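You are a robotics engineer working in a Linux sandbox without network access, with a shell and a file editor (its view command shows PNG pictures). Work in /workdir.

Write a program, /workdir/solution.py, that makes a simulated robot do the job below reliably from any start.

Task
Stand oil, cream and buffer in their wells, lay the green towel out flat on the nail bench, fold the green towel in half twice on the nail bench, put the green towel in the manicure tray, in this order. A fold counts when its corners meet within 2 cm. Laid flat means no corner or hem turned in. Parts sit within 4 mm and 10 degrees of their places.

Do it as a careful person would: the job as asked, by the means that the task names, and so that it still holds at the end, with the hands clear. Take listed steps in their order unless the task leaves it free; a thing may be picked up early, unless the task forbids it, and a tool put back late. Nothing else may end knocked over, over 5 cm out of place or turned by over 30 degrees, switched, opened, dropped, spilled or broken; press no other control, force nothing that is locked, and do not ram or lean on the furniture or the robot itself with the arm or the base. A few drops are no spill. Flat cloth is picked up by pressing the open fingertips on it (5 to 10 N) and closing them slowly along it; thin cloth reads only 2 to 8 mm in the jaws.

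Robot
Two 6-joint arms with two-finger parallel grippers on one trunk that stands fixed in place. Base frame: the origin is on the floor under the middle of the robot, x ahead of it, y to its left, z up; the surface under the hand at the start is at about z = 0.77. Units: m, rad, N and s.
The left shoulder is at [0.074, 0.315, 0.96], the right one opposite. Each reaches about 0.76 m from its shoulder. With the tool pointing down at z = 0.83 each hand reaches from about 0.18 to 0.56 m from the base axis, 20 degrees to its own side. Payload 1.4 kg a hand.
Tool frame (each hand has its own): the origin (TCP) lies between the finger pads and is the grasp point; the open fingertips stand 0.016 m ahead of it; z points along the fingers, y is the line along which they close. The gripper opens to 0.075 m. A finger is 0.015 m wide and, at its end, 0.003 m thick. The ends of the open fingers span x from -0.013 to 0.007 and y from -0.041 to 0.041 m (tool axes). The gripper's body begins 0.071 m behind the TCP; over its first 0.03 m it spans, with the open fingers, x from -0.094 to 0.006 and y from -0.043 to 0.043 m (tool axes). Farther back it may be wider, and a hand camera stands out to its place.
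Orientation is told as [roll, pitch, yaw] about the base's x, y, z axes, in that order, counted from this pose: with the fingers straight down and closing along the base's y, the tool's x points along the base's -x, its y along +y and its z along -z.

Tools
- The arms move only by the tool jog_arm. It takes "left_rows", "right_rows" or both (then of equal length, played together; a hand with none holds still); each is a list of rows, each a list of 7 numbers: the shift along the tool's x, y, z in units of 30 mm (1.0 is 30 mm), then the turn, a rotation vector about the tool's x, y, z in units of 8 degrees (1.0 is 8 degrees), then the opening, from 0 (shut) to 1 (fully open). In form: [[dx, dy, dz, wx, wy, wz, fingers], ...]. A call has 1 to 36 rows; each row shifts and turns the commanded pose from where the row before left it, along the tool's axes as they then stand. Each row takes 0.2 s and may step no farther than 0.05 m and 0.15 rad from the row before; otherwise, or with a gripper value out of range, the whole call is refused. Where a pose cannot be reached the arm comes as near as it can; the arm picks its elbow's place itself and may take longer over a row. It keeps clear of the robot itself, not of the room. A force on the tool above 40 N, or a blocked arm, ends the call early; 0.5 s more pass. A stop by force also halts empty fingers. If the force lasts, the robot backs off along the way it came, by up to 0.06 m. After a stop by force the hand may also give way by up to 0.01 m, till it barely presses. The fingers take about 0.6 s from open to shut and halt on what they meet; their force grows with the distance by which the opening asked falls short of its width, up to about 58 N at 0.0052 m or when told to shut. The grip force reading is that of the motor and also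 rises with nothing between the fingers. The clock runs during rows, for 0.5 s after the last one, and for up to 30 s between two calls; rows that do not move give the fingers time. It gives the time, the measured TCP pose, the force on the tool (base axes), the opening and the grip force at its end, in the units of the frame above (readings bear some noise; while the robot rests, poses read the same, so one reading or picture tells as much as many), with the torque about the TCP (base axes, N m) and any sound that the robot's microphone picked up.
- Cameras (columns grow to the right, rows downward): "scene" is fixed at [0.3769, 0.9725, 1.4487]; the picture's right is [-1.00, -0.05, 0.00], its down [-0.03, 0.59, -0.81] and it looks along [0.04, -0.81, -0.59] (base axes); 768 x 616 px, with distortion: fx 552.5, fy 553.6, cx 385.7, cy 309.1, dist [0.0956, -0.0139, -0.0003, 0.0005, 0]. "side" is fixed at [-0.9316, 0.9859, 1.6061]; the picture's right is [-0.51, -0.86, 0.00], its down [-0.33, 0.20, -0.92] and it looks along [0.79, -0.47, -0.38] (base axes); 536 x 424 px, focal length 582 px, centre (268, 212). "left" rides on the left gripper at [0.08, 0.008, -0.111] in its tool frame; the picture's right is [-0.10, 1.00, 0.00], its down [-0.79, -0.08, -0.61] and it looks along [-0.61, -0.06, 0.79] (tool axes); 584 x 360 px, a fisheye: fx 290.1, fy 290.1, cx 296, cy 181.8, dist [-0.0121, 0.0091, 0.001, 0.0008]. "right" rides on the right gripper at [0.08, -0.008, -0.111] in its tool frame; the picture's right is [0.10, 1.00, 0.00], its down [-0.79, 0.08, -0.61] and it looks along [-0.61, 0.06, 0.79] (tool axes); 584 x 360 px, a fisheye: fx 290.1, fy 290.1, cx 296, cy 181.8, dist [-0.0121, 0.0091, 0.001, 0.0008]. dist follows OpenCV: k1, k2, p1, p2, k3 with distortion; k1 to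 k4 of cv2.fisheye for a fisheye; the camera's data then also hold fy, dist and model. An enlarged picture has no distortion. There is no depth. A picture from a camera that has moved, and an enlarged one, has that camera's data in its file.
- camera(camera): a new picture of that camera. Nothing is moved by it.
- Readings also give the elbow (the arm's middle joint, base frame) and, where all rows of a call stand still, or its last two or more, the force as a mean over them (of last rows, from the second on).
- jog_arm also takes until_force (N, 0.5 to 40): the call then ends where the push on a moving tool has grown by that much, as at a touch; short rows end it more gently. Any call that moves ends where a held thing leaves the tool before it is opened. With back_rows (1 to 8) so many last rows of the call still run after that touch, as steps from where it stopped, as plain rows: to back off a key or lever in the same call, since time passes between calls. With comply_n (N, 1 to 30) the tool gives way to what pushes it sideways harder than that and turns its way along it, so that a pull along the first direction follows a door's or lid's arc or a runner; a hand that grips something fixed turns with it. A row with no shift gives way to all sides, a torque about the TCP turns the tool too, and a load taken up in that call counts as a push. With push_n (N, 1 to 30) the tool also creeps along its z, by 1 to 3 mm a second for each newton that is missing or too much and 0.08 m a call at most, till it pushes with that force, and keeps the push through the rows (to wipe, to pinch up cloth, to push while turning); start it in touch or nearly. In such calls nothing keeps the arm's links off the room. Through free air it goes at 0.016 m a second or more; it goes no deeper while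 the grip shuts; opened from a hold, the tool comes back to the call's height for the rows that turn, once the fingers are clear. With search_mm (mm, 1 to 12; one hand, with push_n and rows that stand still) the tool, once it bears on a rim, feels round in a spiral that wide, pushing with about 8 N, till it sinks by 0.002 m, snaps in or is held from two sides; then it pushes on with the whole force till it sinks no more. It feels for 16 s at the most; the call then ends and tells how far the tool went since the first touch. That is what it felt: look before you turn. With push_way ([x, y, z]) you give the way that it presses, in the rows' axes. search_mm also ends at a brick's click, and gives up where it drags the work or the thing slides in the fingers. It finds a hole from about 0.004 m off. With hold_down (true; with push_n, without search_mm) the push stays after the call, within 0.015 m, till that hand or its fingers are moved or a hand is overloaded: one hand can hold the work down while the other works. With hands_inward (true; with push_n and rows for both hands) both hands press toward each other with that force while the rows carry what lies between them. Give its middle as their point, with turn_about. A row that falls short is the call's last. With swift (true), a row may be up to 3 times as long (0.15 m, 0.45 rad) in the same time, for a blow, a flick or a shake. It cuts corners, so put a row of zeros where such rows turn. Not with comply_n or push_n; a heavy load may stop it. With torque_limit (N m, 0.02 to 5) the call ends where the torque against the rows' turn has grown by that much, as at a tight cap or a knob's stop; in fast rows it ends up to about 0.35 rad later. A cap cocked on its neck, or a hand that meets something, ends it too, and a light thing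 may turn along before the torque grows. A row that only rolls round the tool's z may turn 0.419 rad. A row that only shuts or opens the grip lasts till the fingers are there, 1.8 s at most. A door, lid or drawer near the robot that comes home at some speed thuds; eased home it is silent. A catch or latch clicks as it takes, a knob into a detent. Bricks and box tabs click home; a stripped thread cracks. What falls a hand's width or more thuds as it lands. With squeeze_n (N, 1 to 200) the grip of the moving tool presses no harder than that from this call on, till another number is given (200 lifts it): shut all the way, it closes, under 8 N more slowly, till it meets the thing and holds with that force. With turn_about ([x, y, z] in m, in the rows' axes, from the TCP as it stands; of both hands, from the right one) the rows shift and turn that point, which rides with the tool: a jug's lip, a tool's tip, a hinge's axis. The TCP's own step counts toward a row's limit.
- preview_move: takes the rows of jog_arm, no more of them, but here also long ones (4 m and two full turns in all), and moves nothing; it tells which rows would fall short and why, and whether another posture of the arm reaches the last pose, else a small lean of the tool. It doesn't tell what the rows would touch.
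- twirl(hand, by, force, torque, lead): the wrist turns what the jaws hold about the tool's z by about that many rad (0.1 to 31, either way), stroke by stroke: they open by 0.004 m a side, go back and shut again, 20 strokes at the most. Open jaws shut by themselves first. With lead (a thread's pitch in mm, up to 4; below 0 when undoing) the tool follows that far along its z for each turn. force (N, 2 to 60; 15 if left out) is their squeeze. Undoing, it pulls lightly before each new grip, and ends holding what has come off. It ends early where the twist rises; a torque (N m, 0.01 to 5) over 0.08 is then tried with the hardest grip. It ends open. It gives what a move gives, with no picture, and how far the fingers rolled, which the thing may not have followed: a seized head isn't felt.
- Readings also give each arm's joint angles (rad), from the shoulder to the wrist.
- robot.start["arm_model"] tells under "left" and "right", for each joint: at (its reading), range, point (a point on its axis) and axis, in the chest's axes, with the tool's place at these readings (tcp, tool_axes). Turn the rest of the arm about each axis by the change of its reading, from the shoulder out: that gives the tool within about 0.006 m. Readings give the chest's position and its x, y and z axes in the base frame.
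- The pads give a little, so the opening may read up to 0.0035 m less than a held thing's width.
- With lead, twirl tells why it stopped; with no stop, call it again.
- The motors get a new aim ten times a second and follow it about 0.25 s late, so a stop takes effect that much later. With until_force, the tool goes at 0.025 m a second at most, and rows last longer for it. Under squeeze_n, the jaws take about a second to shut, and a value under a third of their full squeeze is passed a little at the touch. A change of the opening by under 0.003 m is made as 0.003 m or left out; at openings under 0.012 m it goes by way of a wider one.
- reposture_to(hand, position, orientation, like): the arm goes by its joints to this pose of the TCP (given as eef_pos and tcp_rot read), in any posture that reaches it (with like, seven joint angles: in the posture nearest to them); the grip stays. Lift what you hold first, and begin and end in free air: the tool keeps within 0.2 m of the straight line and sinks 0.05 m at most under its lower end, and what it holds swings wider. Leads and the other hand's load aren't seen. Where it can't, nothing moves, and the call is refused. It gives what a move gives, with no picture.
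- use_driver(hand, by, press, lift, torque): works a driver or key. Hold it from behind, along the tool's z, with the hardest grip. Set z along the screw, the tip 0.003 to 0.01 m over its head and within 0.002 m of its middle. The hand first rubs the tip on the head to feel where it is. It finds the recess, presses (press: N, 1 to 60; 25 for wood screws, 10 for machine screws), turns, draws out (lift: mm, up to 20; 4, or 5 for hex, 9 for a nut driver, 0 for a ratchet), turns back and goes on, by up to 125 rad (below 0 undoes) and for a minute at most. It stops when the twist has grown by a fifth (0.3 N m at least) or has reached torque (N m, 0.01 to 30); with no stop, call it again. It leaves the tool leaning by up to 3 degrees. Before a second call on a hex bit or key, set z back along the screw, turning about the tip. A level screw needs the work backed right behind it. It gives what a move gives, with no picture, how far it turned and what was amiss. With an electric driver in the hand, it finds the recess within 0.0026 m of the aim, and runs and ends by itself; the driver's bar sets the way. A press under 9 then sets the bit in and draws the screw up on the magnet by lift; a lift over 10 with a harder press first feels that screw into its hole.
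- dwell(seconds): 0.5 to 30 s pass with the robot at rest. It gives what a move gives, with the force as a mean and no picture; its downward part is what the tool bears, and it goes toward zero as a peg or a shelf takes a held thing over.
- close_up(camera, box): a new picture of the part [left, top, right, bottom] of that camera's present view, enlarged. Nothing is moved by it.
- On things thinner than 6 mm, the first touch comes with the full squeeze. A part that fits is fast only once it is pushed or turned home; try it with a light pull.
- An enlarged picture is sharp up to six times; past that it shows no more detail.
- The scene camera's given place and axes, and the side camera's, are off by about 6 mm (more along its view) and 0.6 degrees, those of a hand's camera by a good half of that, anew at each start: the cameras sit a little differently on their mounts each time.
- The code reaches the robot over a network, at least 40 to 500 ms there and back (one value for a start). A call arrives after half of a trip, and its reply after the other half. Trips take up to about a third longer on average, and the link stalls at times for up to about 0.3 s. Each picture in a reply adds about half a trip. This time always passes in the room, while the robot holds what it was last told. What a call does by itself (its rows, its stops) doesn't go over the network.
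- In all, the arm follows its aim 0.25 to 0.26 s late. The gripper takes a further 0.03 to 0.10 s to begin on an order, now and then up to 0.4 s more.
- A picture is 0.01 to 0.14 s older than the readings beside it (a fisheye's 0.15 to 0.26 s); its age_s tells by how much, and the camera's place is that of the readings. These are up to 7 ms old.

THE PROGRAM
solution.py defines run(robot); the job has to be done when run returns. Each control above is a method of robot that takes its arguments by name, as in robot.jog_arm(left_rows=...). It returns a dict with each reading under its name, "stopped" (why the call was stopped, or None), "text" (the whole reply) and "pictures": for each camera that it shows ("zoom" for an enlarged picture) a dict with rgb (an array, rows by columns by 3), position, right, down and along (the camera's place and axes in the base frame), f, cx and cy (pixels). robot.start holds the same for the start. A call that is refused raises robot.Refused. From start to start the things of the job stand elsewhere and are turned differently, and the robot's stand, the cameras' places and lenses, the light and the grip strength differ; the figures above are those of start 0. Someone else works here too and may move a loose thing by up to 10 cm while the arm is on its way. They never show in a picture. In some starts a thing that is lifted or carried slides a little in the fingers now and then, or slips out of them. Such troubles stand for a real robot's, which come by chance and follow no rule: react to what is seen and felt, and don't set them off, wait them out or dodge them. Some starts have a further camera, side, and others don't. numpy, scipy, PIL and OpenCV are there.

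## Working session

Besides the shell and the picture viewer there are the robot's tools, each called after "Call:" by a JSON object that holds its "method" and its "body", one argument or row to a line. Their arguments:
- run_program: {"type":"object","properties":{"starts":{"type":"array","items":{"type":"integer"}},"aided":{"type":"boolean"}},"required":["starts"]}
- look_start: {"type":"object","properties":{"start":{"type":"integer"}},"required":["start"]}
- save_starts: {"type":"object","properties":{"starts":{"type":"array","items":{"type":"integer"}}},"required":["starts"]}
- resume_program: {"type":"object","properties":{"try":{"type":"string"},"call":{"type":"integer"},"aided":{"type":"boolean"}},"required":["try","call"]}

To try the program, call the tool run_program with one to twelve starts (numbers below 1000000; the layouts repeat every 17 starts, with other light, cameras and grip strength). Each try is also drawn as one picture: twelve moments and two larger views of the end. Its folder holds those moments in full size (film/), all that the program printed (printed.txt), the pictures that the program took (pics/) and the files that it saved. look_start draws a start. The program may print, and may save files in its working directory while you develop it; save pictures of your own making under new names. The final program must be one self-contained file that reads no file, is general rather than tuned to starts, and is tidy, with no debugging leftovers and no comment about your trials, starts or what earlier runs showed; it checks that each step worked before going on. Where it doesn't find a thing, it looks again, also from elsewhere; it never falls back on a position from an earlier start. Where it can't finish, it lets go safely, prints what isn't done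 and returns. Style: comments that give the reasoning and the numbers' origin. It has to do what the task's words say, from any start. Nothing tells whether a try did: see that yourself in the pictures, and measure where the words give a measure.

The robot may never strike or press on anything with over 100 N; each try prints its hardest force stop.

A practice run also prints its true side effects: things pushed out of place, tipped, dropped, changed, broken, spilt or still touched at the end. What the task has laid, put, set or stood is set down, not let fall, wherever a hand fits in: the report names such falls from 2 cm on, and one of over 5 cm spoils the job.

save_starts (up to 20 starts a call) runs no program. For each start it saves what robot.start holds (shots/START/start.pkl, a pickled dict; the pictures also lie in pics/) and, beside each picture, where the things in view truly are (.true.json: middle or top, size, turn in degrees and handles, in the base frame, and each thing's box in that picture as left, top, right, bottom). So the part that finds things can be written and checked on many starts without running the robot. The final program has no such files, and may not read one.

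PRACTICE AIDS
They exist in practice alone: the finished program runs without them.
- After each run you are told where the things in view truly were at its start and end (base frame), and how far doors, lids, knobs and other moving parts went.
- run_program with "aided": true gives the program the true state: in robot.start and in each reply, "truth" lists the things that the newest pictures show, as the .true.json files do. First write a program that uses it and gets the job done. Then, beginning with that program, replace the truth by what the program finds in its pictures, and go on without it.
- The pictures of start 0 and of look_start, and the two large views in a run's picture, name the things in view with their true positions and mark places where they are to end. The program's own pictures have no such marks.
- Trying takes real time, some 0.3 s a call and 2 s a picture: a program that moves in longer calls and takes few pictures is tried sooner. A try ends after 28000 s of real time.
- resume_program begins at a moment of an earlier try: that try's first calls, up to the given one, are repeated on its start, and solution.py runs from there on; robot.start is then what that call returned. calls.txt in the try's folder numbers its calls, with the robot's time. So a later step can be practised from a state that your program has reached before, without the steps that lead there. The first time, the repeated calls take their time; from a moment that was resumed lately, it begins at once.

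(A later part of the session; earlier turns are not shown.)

View /workdir/v/a.png

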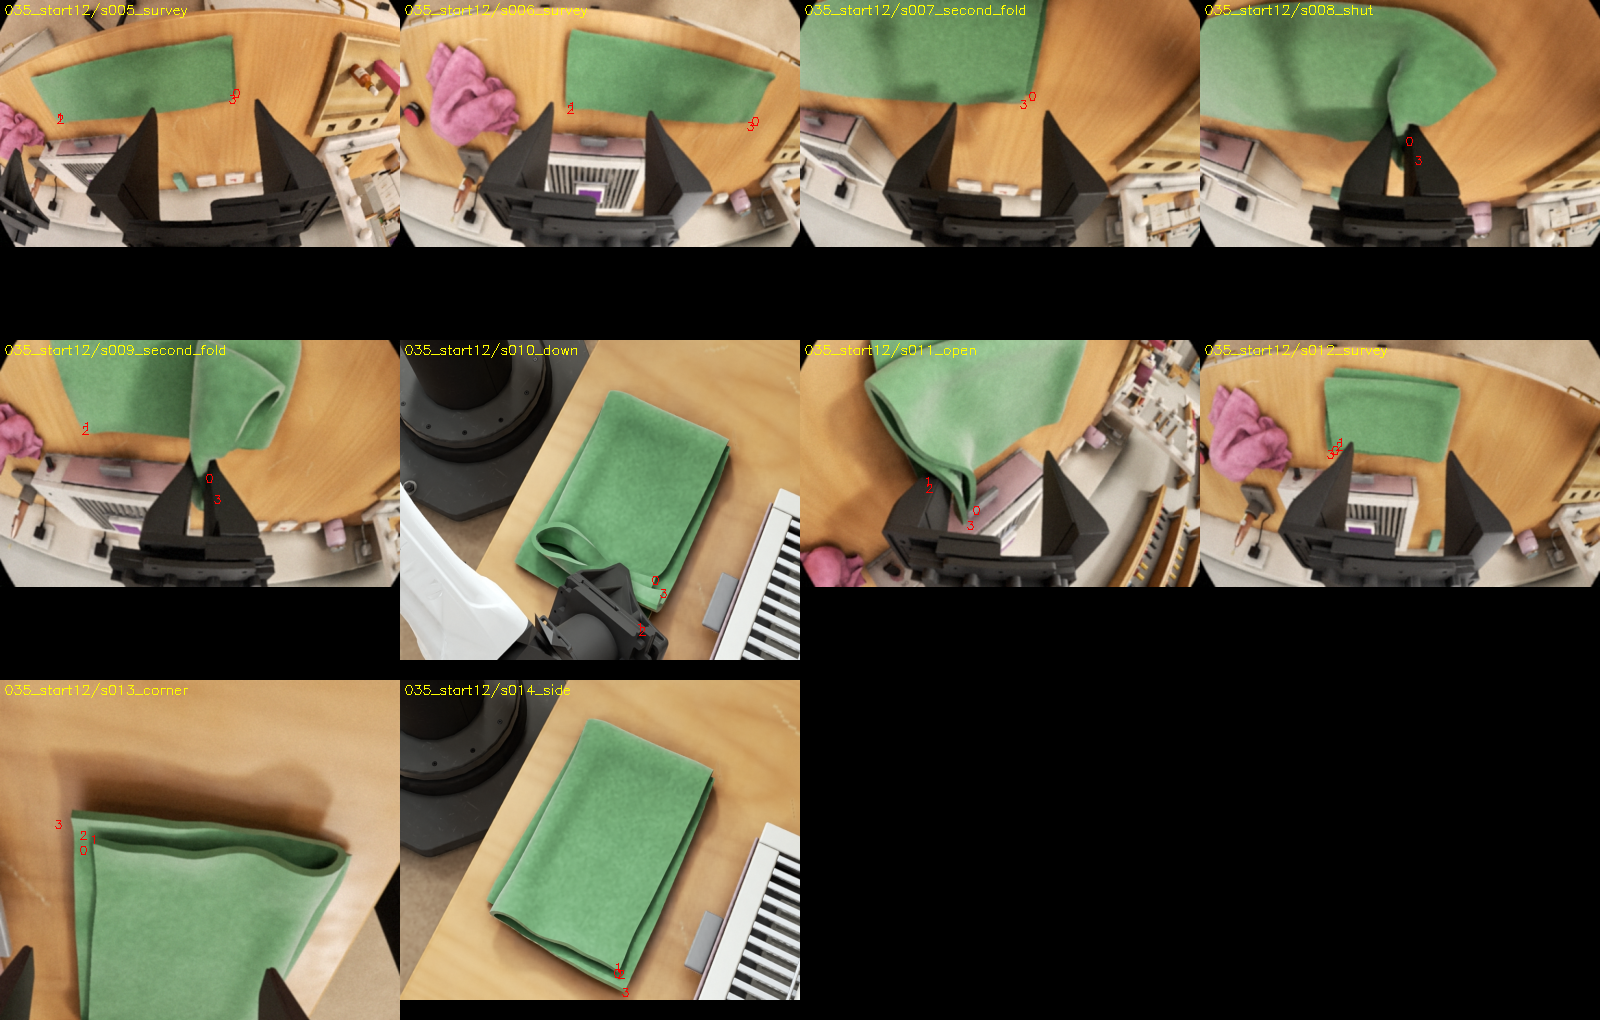

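```bash
cd /workdir; cat src/j_spread.py src/x_run.py src/x_dev.py
```

```text
class Spreader:
    """Lays the towel out flat, with its long sides along the bench.

    Whatever the towel hangs from, its lowest point is a true corner, and when it is then drawn down onto the bench
    that corner trails, flat and free. So each lay hands over a corner to pinch for the next.
    """

    LEFT = np.array([0.0, 1.0])

    def __init__(self, hands):
        self.hands, self.rig, self.bench = hands, hands.rig, hands.bench

    def grab(self, seen):
        """Take the heap anywhere with the right hand, well inside its outline."""
        hands, arm, home = self.hands, self.rig.right, self.bench.place(0.08, -0.15)[:2]
        self.rig.park(self.rig.left)
        xy = seen.plan.xy[seen.mask].mean(0) if seen.area > 0.004 else self.bench.place(0.12, -0.25)[:2]
        for _ in range(3):
            cloth = hands.survey({arm: xy})
            if cloth.area < 0.004:
                raise Lost("the towel is not in sight")
            deep = cloth.plan.xy[cloth.inside > min(0.035, 0.9 * cloth.inside.max())]
            xy, R = hands.grasp(arm, cloth, deep[np.argmin(np.linalg.norm(deep - home, axis=1))], 0.05, self.LEFT)
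            arm.grip = 0.05 / 0.075
            hands.travel({arm: hands.pose(at(xy, BENCH_Z + 0.1), R)}, 0.9)
            # Someone may have moved it while the arm was on its way.
            if cloth.plan.value(Cloth([self.rig.look(arm)]).inside, xy) > 0.015 and hands.take({arm: (xy, R, (0, 0))}, 0.008):
                hands.holding[arm] = np.zeros(2)
                return
        raise Lost("the towel does not come up in the fingers")

    def drag(self):
        """Hang the towel from the right hand and draw it down to the right. Returns the way to its trailing end."""
        arm, place = self.rig.right, self.bench.place
        # It hangs as far to the left as the arm gets, and comes down in front of the extractor.
        v = next((v for v in np.arange(0.14, 0, -0.02)
                  if arm.least_lean(place(0.13, v, 0.49), arm.outward(place(0.13, v)), most=1.5) is not None), 0.0)
        top, end = place(0.13, v, 0.49), place(0.10, max(v - 0.5, -0.41), 0.02)
        self.hands.carry({arm: [(arm.tip() + [0, 0, 0.12], arm.yaw()), (top, None)]}, 0.25, rest=3)
        log(' hung', round(v, 2), mm(arm.gap), tw())
        self.hands.carry({arm: [(end, 0.0)]})
        log(' dragged', tw())
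        return unit((top - end)[:2])

    def trailing(self, arm, near, pointing, yaw=None):
        """Look for the corner that trails this way, at about this place."""
        cloth = self.hands.survey({arm: near[:2]}, yaw=yaw)
        return cloth, cloth.extreme(pointing, near[:2], 0.22)

    def change_corner(self, near, pointing):
        """Let go of the towel and take it with the right hand by a trailing corner."""
        hands, arm = self.hands, self.rig.right
        hands.release(list(hands.holding), 0.04)
        self.rig.park(self.rig.left)
        cloth, corner = self.trailing(arm, near, pointing)
        hands.pinch(cloth, {arm: (corner, pointing, -np.array(pointing))})

    def lay_outward(self, span, depth, far, middle=0.0):
        """Draw the towel, which hangs so deep, over the bench's edge and down: the edge combs its lower end back."""
        reach = min(depth + 0.035, far)
        self.hands.stretched(span, [(0.08, 0.12), (0.06, depth + 0.05), (-0.035, depth + 0.05)], 0.2, 3, middle)
        log(' hangs', mm(span), tw())
        self.hands.stretched(span, [(-0.035, depth - 0.03), (0.1, depth - 0.07), (reach, 0.025 + 1.2 * (depth + 0.035 - reach)),
                                    (reach, 0.025)], middle=middle)
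        log(' laid out', tw())

    def take_long_hem(self):
        """With a corner in the right hand, get hold of both ends of a long hem. Else the right hand has another corner.

        With the opposite corner in the left hand, the other two hang down as flaps and then trail when laid. The one
        that trails farthest lies free, and its long hem runs to the hand on the other side.
        """
        hands, (left, right), place = self.hands, self.rig.arms, self.bench.place
        pointing = self.drag()
        grip = right.tip()
        cloth, corner = self.trailing(left, grip[:2] + 0.38 * pointing, pointing)
        log(' length', mm(dist(corner, grip[:2])))
        # Much less than the diagonal means that the towel is caught in itself, or is not held at a corner.
        if dist(corner, grip[:2]) < 0.375:
            self.change_corner(corner - 0.03 * pointing, pointing)
            return False
        hands.carry({right: [(grip + at(0.025 * pointing, 0), 0.0)]})
        hands.pinch(cloth, {left: (corner, pointing, -pointing)})
        span = dist(corner, grip[:2]) - 0.045
        self.lay_outward(span, LONG * SHORT / np.hypot(LONG, SHORT), 0.28)
        # The scene camera sees the front of the bench under the arms.
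        seen = Cloth([self.rig.look(None, [place(u, v) for u in (-0.05, 0.3) for v in (-0.3, 0.3)])])
        u, v = seen.extreme([-1, 0]) - place(0, 0)[:2]
        if u < 0.045:
            hands.stretched(span, [(min(0.33 - u, 0.32), 0.025)])
        arm, pointing = (left, [-1, 0.3]) if v > 0 else (right, [-1, -0.3])
        hands.release([arm])
        cloth, corner = self.trailing(arm, place(max(u, 0.05), v), pointing, yaw=0.0)
        hem = self.rig.other(arm).tip()[:2] - corner
        log(' apex', mm([u, v]), mm(corner - place(0, 0)[:2]), mm(hem))
        if not (cloth.is_corner(corner) and np.linalg.norm(hem) > 0.24):
            self.change_corner(corner, pointing)
            return False
        hands.pinch(cloth, {arm: (corner, pointing, hem)})
        return True

    def take_corner(self, cloth):
        """Take the towel by a corner with the right hand: one that lies free, or else one that a drag brings out."""
        arm = self.rig.right
        for pointing in ([-1, -1], [-1, 0], [-1, 1]) if cloth.area > 0.45 * LONG * SHORT else ():
            corner = cloth.extreme(pointing)
            if cloth.is_corner(corner) and corner[0] > self.bench.edge + 0.01:
                self.rig.park(self.rig.left)
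                return self.hands.pinch(cloth, {arm: (corner, pointing, -np.array(pointing))})
        self.grab(cloth)
        pointing = self.drag()
        self.change_corner(arm.tip()[:2] + 0.27 * pointing, pointing)

    def near_hem(self, cloth):
        """What pinch() needs to take both ends of the hem next to the robot, or None if no long hem lies there."""
        pointing = {arm: np.array([-1.0, arm.side]) for arm in self.rig.arms}
        corners = {arm: cloth.extreme(pointing[arm]) for arm in pointing}
        log('near hem', mm(dist(*corners.values())), [cloth.is_corner(c) for c in corners.values()])
        if cloth.area < 0.7 * LONG * SHORT or dist(*corners.values()) < LONG - 0.04:
            return None
        return {arm: (corners[arm], pointing[arm], corners[self.rig.other(arm)] - corners[arm]) for arm in corners}

    def lay_inward(self):
        """Hang the towel over the place of its far hem and draw it down toward the robot."""
        hands = self.hands
        hands.stretched(hands.span(LONG), [(0.1, 0.15), (0.25, SHORT + 0.03), (0.345, SHORT + 0.02)], 0.2, rest=3)
        log(' hangs', tw())
        # A shallow descent at the touch drags the lower hem a little, so that it cannot curl under.
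        hands.stretched(hands.span(LONG), [(0.27, SHORT - 0.035), (0.13, 0.12), (0.04, 0.02), (0.035, 0.006)], 0.12)
        log(' down', [mm(a.tip()) for a in self.rig.arms], tw())
        hands.release(self.rig.arms, hands.OPENING, {arm: (0, arm.side, 0) for arm in self.rig.arms})

    def inspect(self):
        return self.hands.survey({arm: self.bench.place(0.09, 0.17 * arm.side) for arm in self.rig.arms}, yaw=0.0)

    @staticmethod
    def is_flat(cloth):
        """A corner or hem that is turned in leaves a gap in the rectangle, or makes it short."""
        corners = cloth.rectangle()
        sides = dist(corners[0], corners[1]), dist(corners[1], corners[2])
        log('inspect', mm(sides), 'short', mm(cloth.shortfall(corners)), 'area %.3f' % (cloth.area / LONG / SHORT), tw())
        return abs(sides[0] - LONG) < 0.012 and abs(sides[1] - SHORT) < 0.01 and cloth.shortfall(corners) < 0.009

    def run(self):
        """Returns the towel lying flat."""
        hands, cloth, inward = self.hands, self.hands.overview(), False
        for _ in range(12):
            try:
                hem = self.near_hem(cloth)
                if hem:
                    hands.pinch(cloth, hem)
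                else:
                    self.take_corner(cloth)
                    if not any(self.take_long_hem() for _ in range(3)):
                        raise Lost("the towel does not hang open")
                # Each long hem in turn gets to hang free and to trail.
                if hem and inward:
                    self.lay_inward()
                else:
                    self.lay_outward(hands.span(LONG), SHORT - 0.012, 0.3)
                    hands.release(self.rig.arms)
                inward = not (hem and inward)
                cloth = self.inspect()
                if self.is_flat(cloth):
                    return cloth
                checkpoint(self.rig, 'laid%d' % _)  #DEV
            except Lost as lost:
                log('LOST', lost)
                hands.put_down()
                cloth = hands.overview()
            if self.rig.reply['time'] > TMAX: break  #DEV
        raise Trouble("the towel does not lie flat")

@guarded
def run(robot):
    global SWEEP
    rig=RIG[0]=Rig(Rec(robot))
    tray,bench=dev_setup(rig)
    hands=Hands(rig,bench,tray.solids()+[bench.extractor])
    Spreader(hands).run()
    checkpoint(rig,'flat')

# ---- development only
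import pickle, time, os
np.set_printoptions(precision=4,suppress=True,linewidth=200)
RIG=[None]; LOG=[]; T0=time.time(); D=np.radians
def log(*a):
    r=RIG[0]
    with open('log.txt','a') as f: print('%6.1f %4d #%d'%(r.reply.get('time',0) if r else 0,time.time()-T0,r.robot.n if r else 0),*a,file=f)
def mm(v): return np.round(np.asarray(v)*1000,1)
def true(name,rig=None):
    for t in (rig or RIG[0]).robot.truth:
        if t['name']==name and 'top' not in t: return t
def keep(name,obj): pickle.dump(obj,open(name+'.pkl','wb'))
def cal_state(rig): return [(a.offset,a.shift,a.mount_turn,a.mount_shift) for a in rig.arms],rig.scene_turn,rig.scene_shift
def set_cal(rig,st):
    for a,s in zip(rig.arms,st[0]): a.offset,a.shift,a.mount_turn,a.mount_shift=s
    rig.scene_turn,rig.scene_shift=st[1:]
class Rec:
    """counts calls, keeps the truth and the readings"""
    def __init__(s,robot,start=None,n=0):
        s.r=robot; s.start=start or robot.start; s.n=n; s.Refused=robot.Refused; s.truth=robot.start.get('truth',[]); s.rows=[]
    def __getattr__(s,name):
        f=getattr(s.r,name)
        def call(**k):
            r=f(**k); s.n+=1
            if r.get('truth'):
                new={(t['name'],'top' in t) for t in r['truth']}
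                s.truth=list(r['truth'])+[t for t in s.truth if (t['name'],'top' in t) not in new]
            return r
        return call
def sid(robot):
    p=np.array(robot.start['pictures']['scene']['position']); return '%s'%('_'.join('%.4f'%v for v in p))
def checkpoint(rig,tag,**extra):
    st={k:v for k,v in rig.robot.start.items()}
    keep('ck_'+tag,dict(start=st,n=rig.robot.n,cal=cal_state(rig),cmd=[(a.command,a.grip) for a in rig.arms],**extra)); log('checkpoint',tag)
def resumed(robot,path):
    d=pickle.load(open(path,'rb')); rig=RIG[0]=Rig(Rec(robot,d['start'],d['n'])); set_cal(rig,d['cal'])
    now=robot.start if 'left_eef_pos' in robot.start else rig.robot.dwell(seconds=0.5)
    rig.take(now)
    for a,c in zip(rig.arms,d['cmd']):
        a.command,a.grip=c if c[0] is not None else (a.q+a.SAG,c[1])
    return rig,d
def variant(name):
    k=0
    while True:
        try: os.close(os.open('/workdir/cache/var_%s_%d'%(name,k),os.O_CREAT|os.O_EXCL)); return k
        except FileExistsError: k+=1
def dev_setup(rig):
    """calibrate, or take it from the cache of this very start (development only)"""
    key='/workdir/cache/c_%s.pkl'%sid(rig.robot)
    if os.path.exists(key):
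        st,tp,ty,bd,fence=pickle.load(open(key,'rb')); set_cal(rig,st); log('cached'); tray=Tray(tp[:2],ty)
        bench=Bench.__new__(Bench); bench.__dict__.update(bd); bench.extractor=Solid.__new__(Solid); bench.extractor.__dict__.update(bd['extractor'])
        for a in rig.arms: a.fence=fence
        bench.tray_side=tray.box(0)[:,1].min()
    else:
        tray,views=calibrate(rig); bench=Bench(views,tray)
        for a in rig.arms: a.fence[1]=bench.mirror_end
        data=pickle.dumps((cal_state(rig),tray.p,tray.yaw,dict(bench.__dict__,extractor=bench.extractor.__dict__),rig.left.fence)); open(key,'wb').write(data)
    T=true('manicure tray'); top=[t for t in rig.robot.truth if t['name']=='nail bench']
    if T and top:
        turn=wrap(tray.yaw-D(T['yaw'])); GAUGE[:]=[rot_z(turn),tray.p-rot_z(turn)@at(T['centre'][:2],tray.p[2])]
        top=gauge(top[0]['top'])
        log('bench edge',mm(bench.edge-top[0]+0.215),'middle',mm(bench.middle-top[1]),'mirror',mm(bench.mirror_end-top[1]-0.26),'gauge %.1f'%np.degrees(turn))
    return tray,bench
GAUGE=[np.eye(3),np.zeros(3)]
def gauge(p): return np.asarray(p)@GAUGE[0].T+GAUGE[1]
def off_corner(xy): return np.linalg.norm(corners()[:,:2]-xy,axis=1).min() if true('green towel') else -1
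_look=Rig.look
def look(self,arm=None,at_points=None):
    import sys
    return keepview(_look(self,arm,at_points),TAG.pop() if TAG else sys._getframe(1).f_code.co_name.strip('<>'))
Rig.look=look; TAG=[]
def corners(rig=None): return gauge(true('green towel',rig)['own_corners'])
def tw():
    t=true('green towel')
    return (str(np.round(corners()*1000-[0,0,770]).astype(int).tolist())+' open %.2f top %.3f'%(t['lies_open'],t['top_z'])+str({k:v for k,v in t.items() if k not in('name','centre','corners','top_z','own_corners','lies_open','box')} or '')) if t else ''
def keepview(v,tag):
    rig=RIG[0]; LOG.append(0)
    pickle.dump(dict(tag=tag,cam=v.arm.name if v.arm else 'scene',pic=v.picture,p=v.p,R=v.R,towel=true('green towel'),poses=[a.pose() for a in rig.arms],gaps=[a.gap for a in rig.arms],gauge=list(GAUGE)),open('s%03d_%s.pkl'%(len(LOG),tag),'wb')); return v
def snap(rig,tag,arm=None,pts=None):
    if SNAP: TAG.append(tag); rig.look(arm,pts)
    return ''
SNAP=False
def resume_any(robot,n,call=0):
    st=pickle.load(open('/workdir/shots/%d/start.pkl'%n,'rb')); rig=RIG[0]=Rig(Rec(robot,st,call)); rig.tray,rig.bench=dev_setup(rig)
    rig.take(rig.robot.dwell(seconds=0.5))
    for a in rig.arms: a.command=a.q+a.SAG; a.grip=0.0 if a.gap<0.016 else min(a.gap/0.075,1)
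    return rig

NAMES={'oil':'cuticle oil','cream':'hand cream','buffer':'nail buffer'}
def true_foot(item):
    t=true(NAMES[item.name]); return gauge(t['centre'])-[0,0,item.height/2] if t else None
def off_item(item):
    t=true(NAMES[item.name])
    if not t or item.foot is None: return None
    return list(mm(item.foot-true_foot(item)))+([round(np.degrees(wrap(item.yaw-heading(GAUGE[0][:,0])-D(t['yaw']),np.pi/2)),1)] if item.square else [])
def snap_item(rig,item,held):
    if not true(NAMES[item.name]): return ''
    snap(rig,'held',rig.left); p,R=rig.left.pose(); t=true(NAMES[item.name])
    return 'true-model %s %s'%(mm(true_foot(item)-p-R@held[0]),{k:v for k,v in t.items() if k not in('name','centre','size','box')})
SWEEP=1; TMAX=330

def guarded(f):
    def run(robot):
        try: f(robot)
        except Trouble as t:
            import traceback; log('TROUBLE',t,[f.name for f in traceback.extract_tb(t.__traceback__)][2:]); print('trouble',t)
        except Exception as e:
            import traceback; open('log.txt','a').write(traceback.format_exc()); print('CRASH',repr(e)[:150])
        log('end')
    return run

def keep_sight(item,views,foot,axes,tray):
    LOG.append(0); t=true(NAMES[item.name])
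    keep('g%03d_%s'%(len(LOG),item.name),dict(name=item.name,views=[dict(pic=v.picture,p=v.p,R=v.R,hands=v.hands) for v in views],foot=foot,axes=axes,tray=(tray.p,tray.yaw),true=true_foot(item),t=t)); return ''
```

```bash
cd /workdir && cat src/a_head.py src/b_arm.py src/c_rig.py
```

```text
"""Stand oil, cream and buffer in their wells; lay the green towel flat, fold it twice, put it in the tray."""
import copy
import itertools

import cv2
import numpy as np
from scipy import ndimage
from scipy.optimize import least_squares
from scipy.spatial.transform import Rotation

BENCH_Z = 0.77      # the task's height of the bench; the calibration makes it exact
UP = np.array([0.0, 0.0, 1.0])
DOWN = np.diag([-1.0, 1.0, -1.0])   # the tool's axes at roll = pitch = yaw = 0
TIP = np.array([0.0, 0.0, 0.016])   # the fingertips, in the tool's axes
HANDS = ("left", "right")


class Trouble(Exception):
    """A step cannot be completed."""


class Lost(Trouble):
    """A thing is not where it should be, or no longer in the fingers: the step has to start afresh."""


def unit(v):
    v = np.asarray(v, float)
    return v / (np.linalg.norm(v, axis=-1, keepdims=True) + 1e-12)


def wrap(angle, period=2 * np.pi):
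    return (angle + period / 2) % period - period / 2


def rot_x(a):
    c, s = np.cos(a), np.sin(a)
    return np.array([[1, 0, 0], [0, c, -s], [0, s, c]])


def rot_y(a):
    c, s = np.cos(a), np.sin(a)
    return np.array([[c, 0, s], [0, 1, 0], [-s, 0, c]])


def rot_z(a):
    c, s = np.cos(a), np.sin(a)
    return np.array([[c, -s, 0], [s, c, 0], [0, 0, 1]])


def rot_vec(w):
    return Rotation.from_rotvec(w).as_matrix()


def vec_of(R):
    return Rotation.from_matrix(R).as_rotvec()


def aim(yaw=0.0, lean=0.0, roll=0.0):
    """Tool axes: rolled about the fingers' own line, leant away from the camera's side, then yawed."""
    return rot_z(yaw) @ rot_y(-lean) @ rot_z(roll) @ DOWN


def at(xy, z):
    return np.array([xy[0], xy[1], z], float)


def heading(v):
    return np.arctan2(v[1], v[0])


def way(angle):
    return np.array([np.cos(angle), np.sin(angle)])


def dist(a, b):
    return float(np.linalg.norm(np.asarray(a, float) - np.asarray(b, float)))


# ---------------------------------------------------------------------------------------------- arms

class Chain:
    """Closed-form kinematics of one arm, with its sizes taken from the robot's own arm model.

    The joints are a turret, three parallel pitch joints, a side tilt and a roll whose axis meets the tilt's.
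    Angles count from: arm plane ahead, upper arm upright, each link in line with the one before it.
    """

    USED = [0, 1, 3, 4, 5, 6]   # the model lists a seventh joint that does not move

    def __init__(self, model, chest):
        point = np.array(model["point"])[self.USED] + chest
        axis = unit(np.array(model["axis"])[self.USED])
        tcp, R = np.array(model["tcp"]) + chest, np.array(model["tool_axes"]).T
        wrist = point[5] + axis[5] * np.dot(point[4] - point[5], axis[5])
        self.base = at(point[0], point[1][2])
        self.ahead = dist(point[1][:2], point[0][:2])
        self.links = [dist(point[1], point[2]), dist(point[2], point[3]), dist(point[3], wrist)]
        self.tcp = R.T @ (tcp - wrist)
        q = self.solve(tcp, R)
        self.sign = np.sign(np.sum(self.jacobian(q)[3:].T * axis, axis=1))
        self.zero = q - self.sign * np.array(model["at"])[self.USED]
        self.low, self.high = np.sort(self.sign[:, None] * np.array(model["range"])[self.USED]
                                      + self.zero[:, None], axis=1).T

    def angles(self, readings):
        return self.sign * np.array(readings)[self.USED] + self.zero

    def frames(self, q):
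        """The joints' points from the turret to the wrist, and the axes of the last link and of the tool."""
        turret = rot_z(q[0])
        points = [self.base, self.base + turret[:, 0] * self.ahead]
        for length, pitch in zip(self.links, np.cumsum(q[1:4])):
            link = turret @ rot_y(pitch)
            points.append(points[-1] + link[:, 2] * length)
        return points, link, link @ rot_x(q[4]) @ rot_z(q[5])

    def pose(self, q):
        points, _, R = self.frames(q)
        return points[-1] + R @ self.tcp, R

    def jacobian(self, q):
        points, link, R = self.frames(q)
        axes = np.array([UP, link[:, 1], link[:, 1], link[:, 1], link[:, 0], R[:, 2]])
        levers = points[-1] + R @ self.tcp - np.array(points + points[-1:])
        return np.vstack([np.cross(axes, levers).T, axes.T])

    def solve(self, p, R):
        """Elbow-up angles for a pose; beyond the reach the elbow's angle comes out negative."""
        wrist = p - R @ self.tcp - self.base
        turret = heading(wrist)
        M = rot_z(-turret) @ R
        pitch = np.arctan2(M[0, 2], M[2, 2]) % (2 * np.pi)
        N = rot_y(-pitch) @ M
        a, b, c = self.links
        x = np.hypot(wrist[0], wrist[1]) - self.ahead - c * np.sin(pitch)
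        z = wrist[2] - c * np.cos(pitch)
        cos_elbow = (x * x + z * z - a * a - b * b) / (2 * a * b)
        elbow = np.arccos(max(cos_elbow, -1.0)) if cos_elbow <= 1 else 1 - cos_elbow
        shoulder = np.arctan2(x, z) - np.arctan2(b * np.sin(elbow), a + b * np.cos(elbow))
        return np.array([turret, shoulder, elbow, wrap(pitch - shoulder - elbow),
                         np.arctan2(-N[1, 2], N[2, 2]), np.arctan2(-N[0, 1], N[0, 0])])


def hand_blocks(gap):
    """Corners (tool axes) of convex blocks round each finger, the body, the wrist and the camera.

    Sizes are the task's, with the fingers' taper and the camera's box taken from pictures.
    """
    finger = np.array([[0.007, 0, 0.016], [-0.013, 0, 0.016], [0.007, 0.004, 0.016], [-0.013, 0.004, 0.016],
                       [0, 0, -0.071], [-0.085, 0, -0.071], [-0.005, 0.03, -0.06], [-0.08, 0.03, -0.06]])
    boxes = [((0.006, -0.094), (-0.046, 0.046), (-0.071, -0.101)), ((-0.008, -0.08), (-0.036, 0.036), (-0.101, -0.2)),
             ((0.07, 0.092), (-0.018, 0.018), (-0.101, -0.123)), ((0.0, 0.07), (-0.012, 0.012), (-0.11, -0.125))]
    return ([(finger + [0, gap / 2, 0]) * [1, side, 1] for side in (-1, 1)]
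            + [np.array(list(itertools.product(*box))) for box in boxes])


def hand_points(p, R, gap):
    """Points, a centimetre apart at the most, on all edges and diagonals of the hand's blocks."""
    first, second = np.triu_indices(8, 1)
    t = np.linspace(0, 1, 11)[:, None, None]
    return p + np.vstack([(t * b[first] + (1 - t) * b[second]).reshape(-1, 3) for b in hand_blocks(gap)]) @ R.T


class Solid:
    """An upright obstacle: a rectangle of these half sides, rounded out by a radius, up to a top."""

    def __init__(self, xy, top, half=(0.0, 0.0), yaw=0.0, radius=0.0):
        self.xy, self.top, self.half, self.R, self.radius = np.array(xy[:2]), top, half, rot_z(yaw)[:2, :2], radius

    def distance(self, points):
        beside = np.maximum(abs((points[:, :2] - self.xy) @ self.R) - self.half, 0)
        return np.maximum(np.hypot(*beside.T) - self.radius, points[:, 2] - self.top).min()


def clearance(points, solids):
    return min((solid.distance(points) for solid in solids), default=1.0)


HAND = np.vstack(hand_blocks(0.075))
# The wrist's motor, from the wrist's point and in the last link's axes, as measured in pictures of the arm.
MOTOR = np.array(list(itertools.product((-0.105, 0.035), (-0.036, 0.036), (-0.04, 0.04))))


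class Arm:
    """One arm: what it reads, where it truly is, and what it was last told.

    The readings differ from the truth by an offset in each joint and a shift of the whole arm, both found by
    calibrate(). Friction makes each joint rest a little behind its command, on the side it came from.
    """

    PLAY = np.array([5, 17, 18, 14, 12, 11]) * 1e-3     # rad: measured lag of each joint behind its command
    SAG = np.array([0, 2, -5, 2, 0, 0]) * 1e-3          # rad: the part of that lag that gravity gives
    MARGIN = np.array([0.1, 0.1, 0.1, 0.05, 0.1, 0.06])  # rad kept from the joints' ends, room for the lead
    STRAIGHT = 0.25                                     # rad: a straighter elbow is too near the singularity

    def __init__(self, name, start):
        self.name = name
        self.side = 1 if name == "left" else -1
        self.chain = Chain(start["arm_model"][name], np.array(start["chest position"]))
        self.offset, self.shift = np.zeros(6), np.zeros(3)
        self.mount_turn, self.mount_shift = np.zeros(3), np.zeros(3)
        self.fence = np.array([9.0, 9.0])   # the near right corner (x, y) of the ground that the mirror takes
        self.sides = np.zeros(6)            # the side of its play on which each joint's command lies
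        self.read(start)
        self.command = self.q.copy()
        self.grip = min(self.gap / 0.075, 1.0)

    def read(self, reply):
        self.reading = (np.array(reply[self.name + "_eef_pos"]),
                        Rotation.from_euler("xyz", reply[self.name + "_tcp_rot"]).as_matrix() @ DOWN)
        self.q = self.chain.angles(reply[self.name + "_joint angles"])
        p, R = self.chain.pose(self.q)
        # The pose is read with more digits than the angles, so it refines them.
        miss = np.r_[self.reading[0] - p, 0.2 * vec_of(self.reading[1] @ R.T)]
        J = self.chain.jacobian(self.q) * np.array([1, 1, 1, 0.2, 0.2, 0.2])[:, None]
        self.q = self.q + np.linalg.solve(J.T @ J + 0.002 * np.eye(6), J.T @ miss)
        self.gap = reply[self.name + "_opening"]
        self.force = np.array(reply[self.name + "_contact_force"])

    def pose(self, q=None):
        """The true pose of the TCP."""
        p, R = self.chain.pose((self.q if q is None else q) + self.offset)
        return p + self.shift, R

    def solve(self, p, R):
        """The readings at which the TCP truly has this pose."""
        return self.chain.solve(np.asarray(p) - self.shift, R) - self.offset

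    def trespass(self, q):
        """How far the hand or the wrist reaches over the fence, whose side slants so that paths can round it."""
        points, link, R = self.chain.frames(q + self.offset)
        body = points[-1] + self.shift + np.vstack([(self.chain.tcp + HAND) @ R.T, MOTOR @ link.T])
        return np.max(body[:, 0] - self.fence[0] - 2 * np.maximum(self.fence[1] - body[:, 1], 0))

    def room(self, p, R):
        """How far (rad) the pose keeps from the joints' limits and the fence; negative if it is not to be had."""
        q = self.solve(p, R)
        joints = min(np.min(q - self.chain.low - self.MARGIN), np.min(self.chain.high - self.MARGIN - q),
                     q[2] - self.STRAIGHT)
        return joints if joints < 0 else min(joints, -5 * self.trespass(q))

    def outward(self, p):
        """The heading from the turret to a point: the yaw at which the arm reaches farthest."""
        return heading(np.asarray(p)[:2] - self.chain.base[:2])

    def least_lean(self, p, yaw, least=0.0, most=1.6):
        """The smallest lean at which the tool reaches p with this yaw, or None."""
        for lean in np.arange(least, most + 1e-6, 0.025):
            if self.room(p, aim(yaw, lean)) > 0.02:
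                return lean
        return None

    def tool_at(self, tip, yaw, least=0.0):
        """Axes that bring the fingertips to a place, as upright as may be; the yaw gives way if it must."""
        out = self.outward(tip)
        for share in (1, 0.8, 0.6, 0.4, 0.2, 0):
            for lean in np.arange(least, 1.6, 0.025):
                R = aim(out + share * wrap(yaw - out), lean)
                # Leant far over, the camera hangs lower than the fingertips.
                if self.room(tip - R @ TIP, R) > 0.02 and tip[2] + (R @ [0.092, 0, -0.117])[2] > BENCH_Z + 0.012:
                    return R
        raise Lost("a place is out of the %s arm's reach" % self.name)

    def view_of(self, xy, yaw):
        """A pose from which the hand's camera sees a place on the bench from 0.3 m above it."""
        for lean, ahead in itertools.product(np.arange(0, 1.0, 0.05), (0.36, 0.2)):
            R = aim(yaw, lean)
            # Up to 0.55 rad ahead of the fingers' own line, nothing of the hand is in the camera's way.
            p = at(xy[:2] - way(yaw) * 0.3 * np.tan(lean + ahead), BENCH_Z + 0.3) - R @ [0.08, 0, -0.111]
            if self.room(p, R) > 0.02:
                return p, R
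        raise Lost("the %s hand cannot look there" % self.name)

    def yaw(self):
        return heading(self.pose()[1][:, 1]) - np.pi / 2

    def lean(self):
        return np.arccos(np.clip(-self.pose()[1][2, 2], -1, 1))

    def tip(self):
        p, R = self.pose()
        return p + R @ TIP

    def lead(self, path):
        """Commands for a path of angles: each joint is told to run ahead by its play, the way it moves."""
        ahead = np.clip(self.command - self.q - self.SAG, -1.4 * self.PLAY, 1.4 * self.PLAY)
        before, commands = self.q, []
        for q in path:
            step = q - before
            goal = np.sign(step) * np.maximum(0.85 * self.PLAY, np.sign(step) * ahead)
            ahead = ahead + np.clip(goal - ahead, -8 * abs(step), 8 * abs(step))
            commands.append(self.limited(q + ahead + self.SAG))
            before = q
        return commands

    def limited(self, q):
        return np.clip(q, np.maximum(self.chain.low + 0.015, [-9, -9, 0.12, -9, -9, -9]), self.chain.high - 0.015)

    def row(self, q0, q1, grip):
        (p0, R0), (p1, R1) = self.chain.pose(q0), self.chain.pose(q1)
        return [*(R0.T @ (p1 - p0) / 0.03).tolist(), *(np.degrees(vec_of(R0.T @ R1)) / 8).tolist(), float(grip)]


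class Rig:
    """Both arms and the cameras, in true base coordinates."""

    ROW_TIME = 0.2

    def __init__(self, robot):
        self.robot = robot
        self.left, self.right = self.arms = [Arm(name, robot.start) for name in HANDS]
        self.scene_turn, self.scene_shift = np.zeros(3), np.zeros(3)
        self.scene_frame = View(robot.start["pictures"]["scene"])
        self.reply = robot.start

    def other(self, arm):
        return self.right if arm is self.left else self.left

    def take(self, reply):
        self.reply = reply
        for arm in self.arms:
            arm.read(reply)

    def play(self, commands, grips=None, **options):
        """Send joint commands, one per row. Returns None, or why the call ended early."""
        count = max(len(c) for c in commands.values())
        plan = {arm: [arm.command] + list(c) + [c[-1]] * (count - len(c)) for arm, c in commands.items()}
        rows = {arm: [] for arm in plan}
        ends = []
        for k in range(count):
            # A row may be 0.05 m and 0.15 rad long; both hands' rows are split alike to stay in step.
            whole = [arm.row(qs[k], qs[k + 1], 0) for arm, qs in plan.items()]
            parts = int(max(max(np.linalg.norm(r[:3]) * 0.03 / 0.047, np.linalg.norm(r[3:6]) * 8 / 8.2)
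                            for r in whole)) + 1
            for part in range(parts):
                ends.append({arm: qs[k] + (qs[k + 1] - qs[k]) * (part + 1) / parts for arm, qs in plan.items()})
                for arm, qs in plan.items():
                    grip = grips[arm][k] if grips and arm in grips else arm.grip
                    rows[arm].append(arm.row(qs[k] + (qs[k + 1] - qs[k]) * part / parts, ends[-1][arm], grip))
        for first in range(0, len(ends), 36):
            last = min(first + 36, len(ends))
            self.take(self.robot.jog_arm(**{arm.name + "_rows": r[first:last] for arm, r in rows.items()}, **options))
            short = [value for key, value in self.reply.items() if "out of reach" in key]
            for arm in plan:
                arm.command, arm.grip = ends[last - 1][arm], rows[arm][last - 1][6]
            if self.reply["stopped"] or short:
                # The robot has put the command back to about where the tool is.
                for arm in plan:
                    arm.command = arm.q + arm.SAG
                log("stopped:", self.reply["stopped"] or short)
                return self.reply["stopped"] or short[0]
        return None

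    def follow(self, paths, rest=1, free=True, **options):
        """Run paths of joint angles, one set per row, with the lead that cancels friction."""
        commands = {arm: arm.lead(list(path) + [path[-1]] * rest) for arm, path in paths.items()}
        before = {arm: arm.q for arm in paths}
        stopped = self.play(commands, **options)
        if free and not stopped:
            for arm, path in paths.items():
                # A joint that ended in a clear move rests one play behind its command. That tells where the
                # command really is, which stops and pushes change without saying by how much.
                step = path[-1] - ([before[arm]] + list(path))[max(len(path) - 3, 0)]
                likely = arm.q + arm.SAG + np.sign(step) * arm.PLAY
                arm.command = arm.command + 0.6 * (abs(step) > 0.02) * (likely - arm.command)
                arm.sides = np.clip((arm.command - arm.q - arm.SAG) / arm.PLAY, -1, 1)
        return stopped

    def move(self, goals, speed=0.2, joints=False, **options):
        """Move to a pose (position, axes), or through a list of poses, for each arm in goals, in step."""
        goals = {arm: [arm.pose()] + (goal if isinstance(goal, list) else [goal]) for arm, goal in goals.items()}
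        legs = max(len(g) for g in goals.values()) - 1
        goals = {arm: g + [g[-1]] * (legs + 1 - len(g)) for arm, g in goals.items()}
        lengths = [max(max(dist(g[k][0], g[k + 1][0]), 0.3 * np.linalg.norm(vec_of(g[k][1].T @ g[k + 1][1])))
                       for g in goals.values()) + 1e-6 for k in range(legs)]
        marks = np.r_[0, np.cumsum(lengths)]
        count = int(np.ceil(marks[-1] / (speed * self.ROW_TIME)))
        paths = {arm: [] for arm in goals}
        for s in np.interp(np.linspace(0, marks[-1], count + 1)[1:], marks, np.arange(legs + 1)):
            k = min(int(s), legs - 1)
            for arm, g in goals.items():
                (p0, R0), (p1, R1), t = g[k], g[k + 1], s - k
                if joints:
                    q = (1 - t) * arm.solve(p0, R0) + t * arm.solve(p1, R1)
                else:
                    q = arm.solve((1 - t) * np.asarray(p0) + t * np.asarray(p1), R0 @ rot_vec(t * vec_of(R0.T @ R1)))
                over = arm.trespass(q)
                if over > 0:
                    p, R = arm.pose(q)
                    q = arm.solve(p - [over, 0, 0], R)
                paths[arm].append(q)
        for arm, path in paths.items():
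            beyond = max(np.abs(arm.limited(q) - q).max() for q in path)
            if beyond > 0.06:
                raise Lost("a pose is out of the %s arm's reach" % arm.name)
            paths[arm] = [arm.limited(q) for q in path]
        return self.follow(paths, **options)

    def settle(self, goals, within=0.002, tries=4):
        """Repeat small corrections until each tool is within this distance of its goal; a degree counts as 1 mm."""
        for _ in range(tries):
            off = {arm: (p, R) for arm, (p, R) in goals.items()
                   if max(dist(arm.pose()[0], p), 0.057 * np.linalg.norm(vec_of(arm.pose()[1].T @ R))) > within}
            if not off or self.move(off, speed=0.1):
                return

    def inch(self, arm, steps):
        """Urge some joints on by a few mrad and let the others rest. Joints stick and slip, so this has to be repeated."""
        sides = np.sign(steps)
        self.play({arm: [arm.command + 0.6 * arm.PLAY * (sides - arm.sides) + steps] * 2})
        arm.sides = sides

    def fingers(self, openings, rows=1, **options):
        """Set the fingers (1 is fully open) over so many rows, without moving."""
        return self.play({arm: [arm.command] * rows for arm in openings},
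                         {arm: np.linspace(arm.grip, to, rows + 1)[1:] for arm, to in openings.items()}, **options)

    def park(self, *arms):
        """Swing the arms out to the sides, behind the bench's front edge, where they hide nothing."""
        goals = {}
        for arm in arms or self.arms:
            goal = np.array([0.2, 0.53 * arm.side, 1.02]), aim(0.9 * arm.side, 0.25)
            if dist(arm.pose()[0], goal[0]) > 0.03:
                goals[arm] = goal
        if goals:
            self.travel(goals)

    def travel(self, goals, height=0.94, **options):
        """Go to far poses by way of a height that clears everything on the bench in front of the mirror."""
        paths = {}
        for arm, (p1, R1) in goals.items():
            p0, R0 = arm.pose()
            paths[arm] = [self.raised(arm, p0, R0, height), self.raised(arm, p1, R1, height), (p1, R1)]
        return self.move(paths, joints=True, speed=0.22, **options)

    @staticmethod
    def raised(arm, p, R, height):
        """The pose lifted to a height; leant outward and drawn in as far as the arm needs to get there."""
        if p[2] >= height:
            return p, R
        out = at(unit((p - arm.chain.base)[:2]), 0)
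        for more in np.linspace(0, 1, 21):
            for back in np.linspace(0, 0.1 * more, 3):
                pose = at(p, height) - back * out, rot_vec(more * np.cross(out, UP)) @ R
                if arm.room(*pose) > 0:
                    return pose
        return p, R

    def look(self, arm=None, at_points=None):
        """A picture from an arm's camera or the scene camera, enlarged to these points if some are given."""
        name = arm.name if arm else "scene"
        if at_points is None:
            picture = self.robot.camera(camera=name)["pictures"][name]
        else:
            frame = self.placed(self.scene_frame.copy(), None) if arm is None else self.hand_frame(arm)
            uv, size = frame.project(at_points), np.array(frame.rgb.shape[1::-1])
            low, high = np.clip(uv.min(0), 0, size - 60), np.clip(uv.max(0), 60, size)
            box = [int(low[0]), int(low[1]), int(high[0]), int(high[1])]
            picture = self.robot.close_up(camera=name, box=box)["pictures"]["zoom"]
        return self.placed(View(picture), arm)

    def hand_frame(self, arm):
        """The view that the arm's camera has now, without taking a picture."""
        start = self.robot.start
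        view = View(start["pictures"][arm.name])
        p, R = Arm(arm.name, start).reading
        view.p, view.R = arm.reading[0] + arm.reading[1] @ R.T @ (view.p - p), arm.reading[1] @ R.T @ view.R
        return self.placed(view, arm)

    def placed(self, view, arm):
        """Put a picture's camera where the calibration says it truly is."""
        view.arm = arm
        if arm is None:
            view.given = view.p, view.R
        else:
            p, R = arm.reading
            view.q, view.given = arm.q, (R.T @ (view.p - p), R.T @ view.R)
        view.p, view.R = self.camera_pose(view)
        view.hands = [(a.pose(), a.gap) for a in self.arms]
        return view

    def camera_pose(self, view):
        p, R = view.given
        if view.arm is None:
            return p + self.scene_shift, rot_vec(self.scene_turn) @ R
        tcp, axes = view.arm.pose(view.q)
        return tcp + axes @ (p + view.arm.mount_shift), axes @ rot_vec(view.arm.mount_turn) @ R
```

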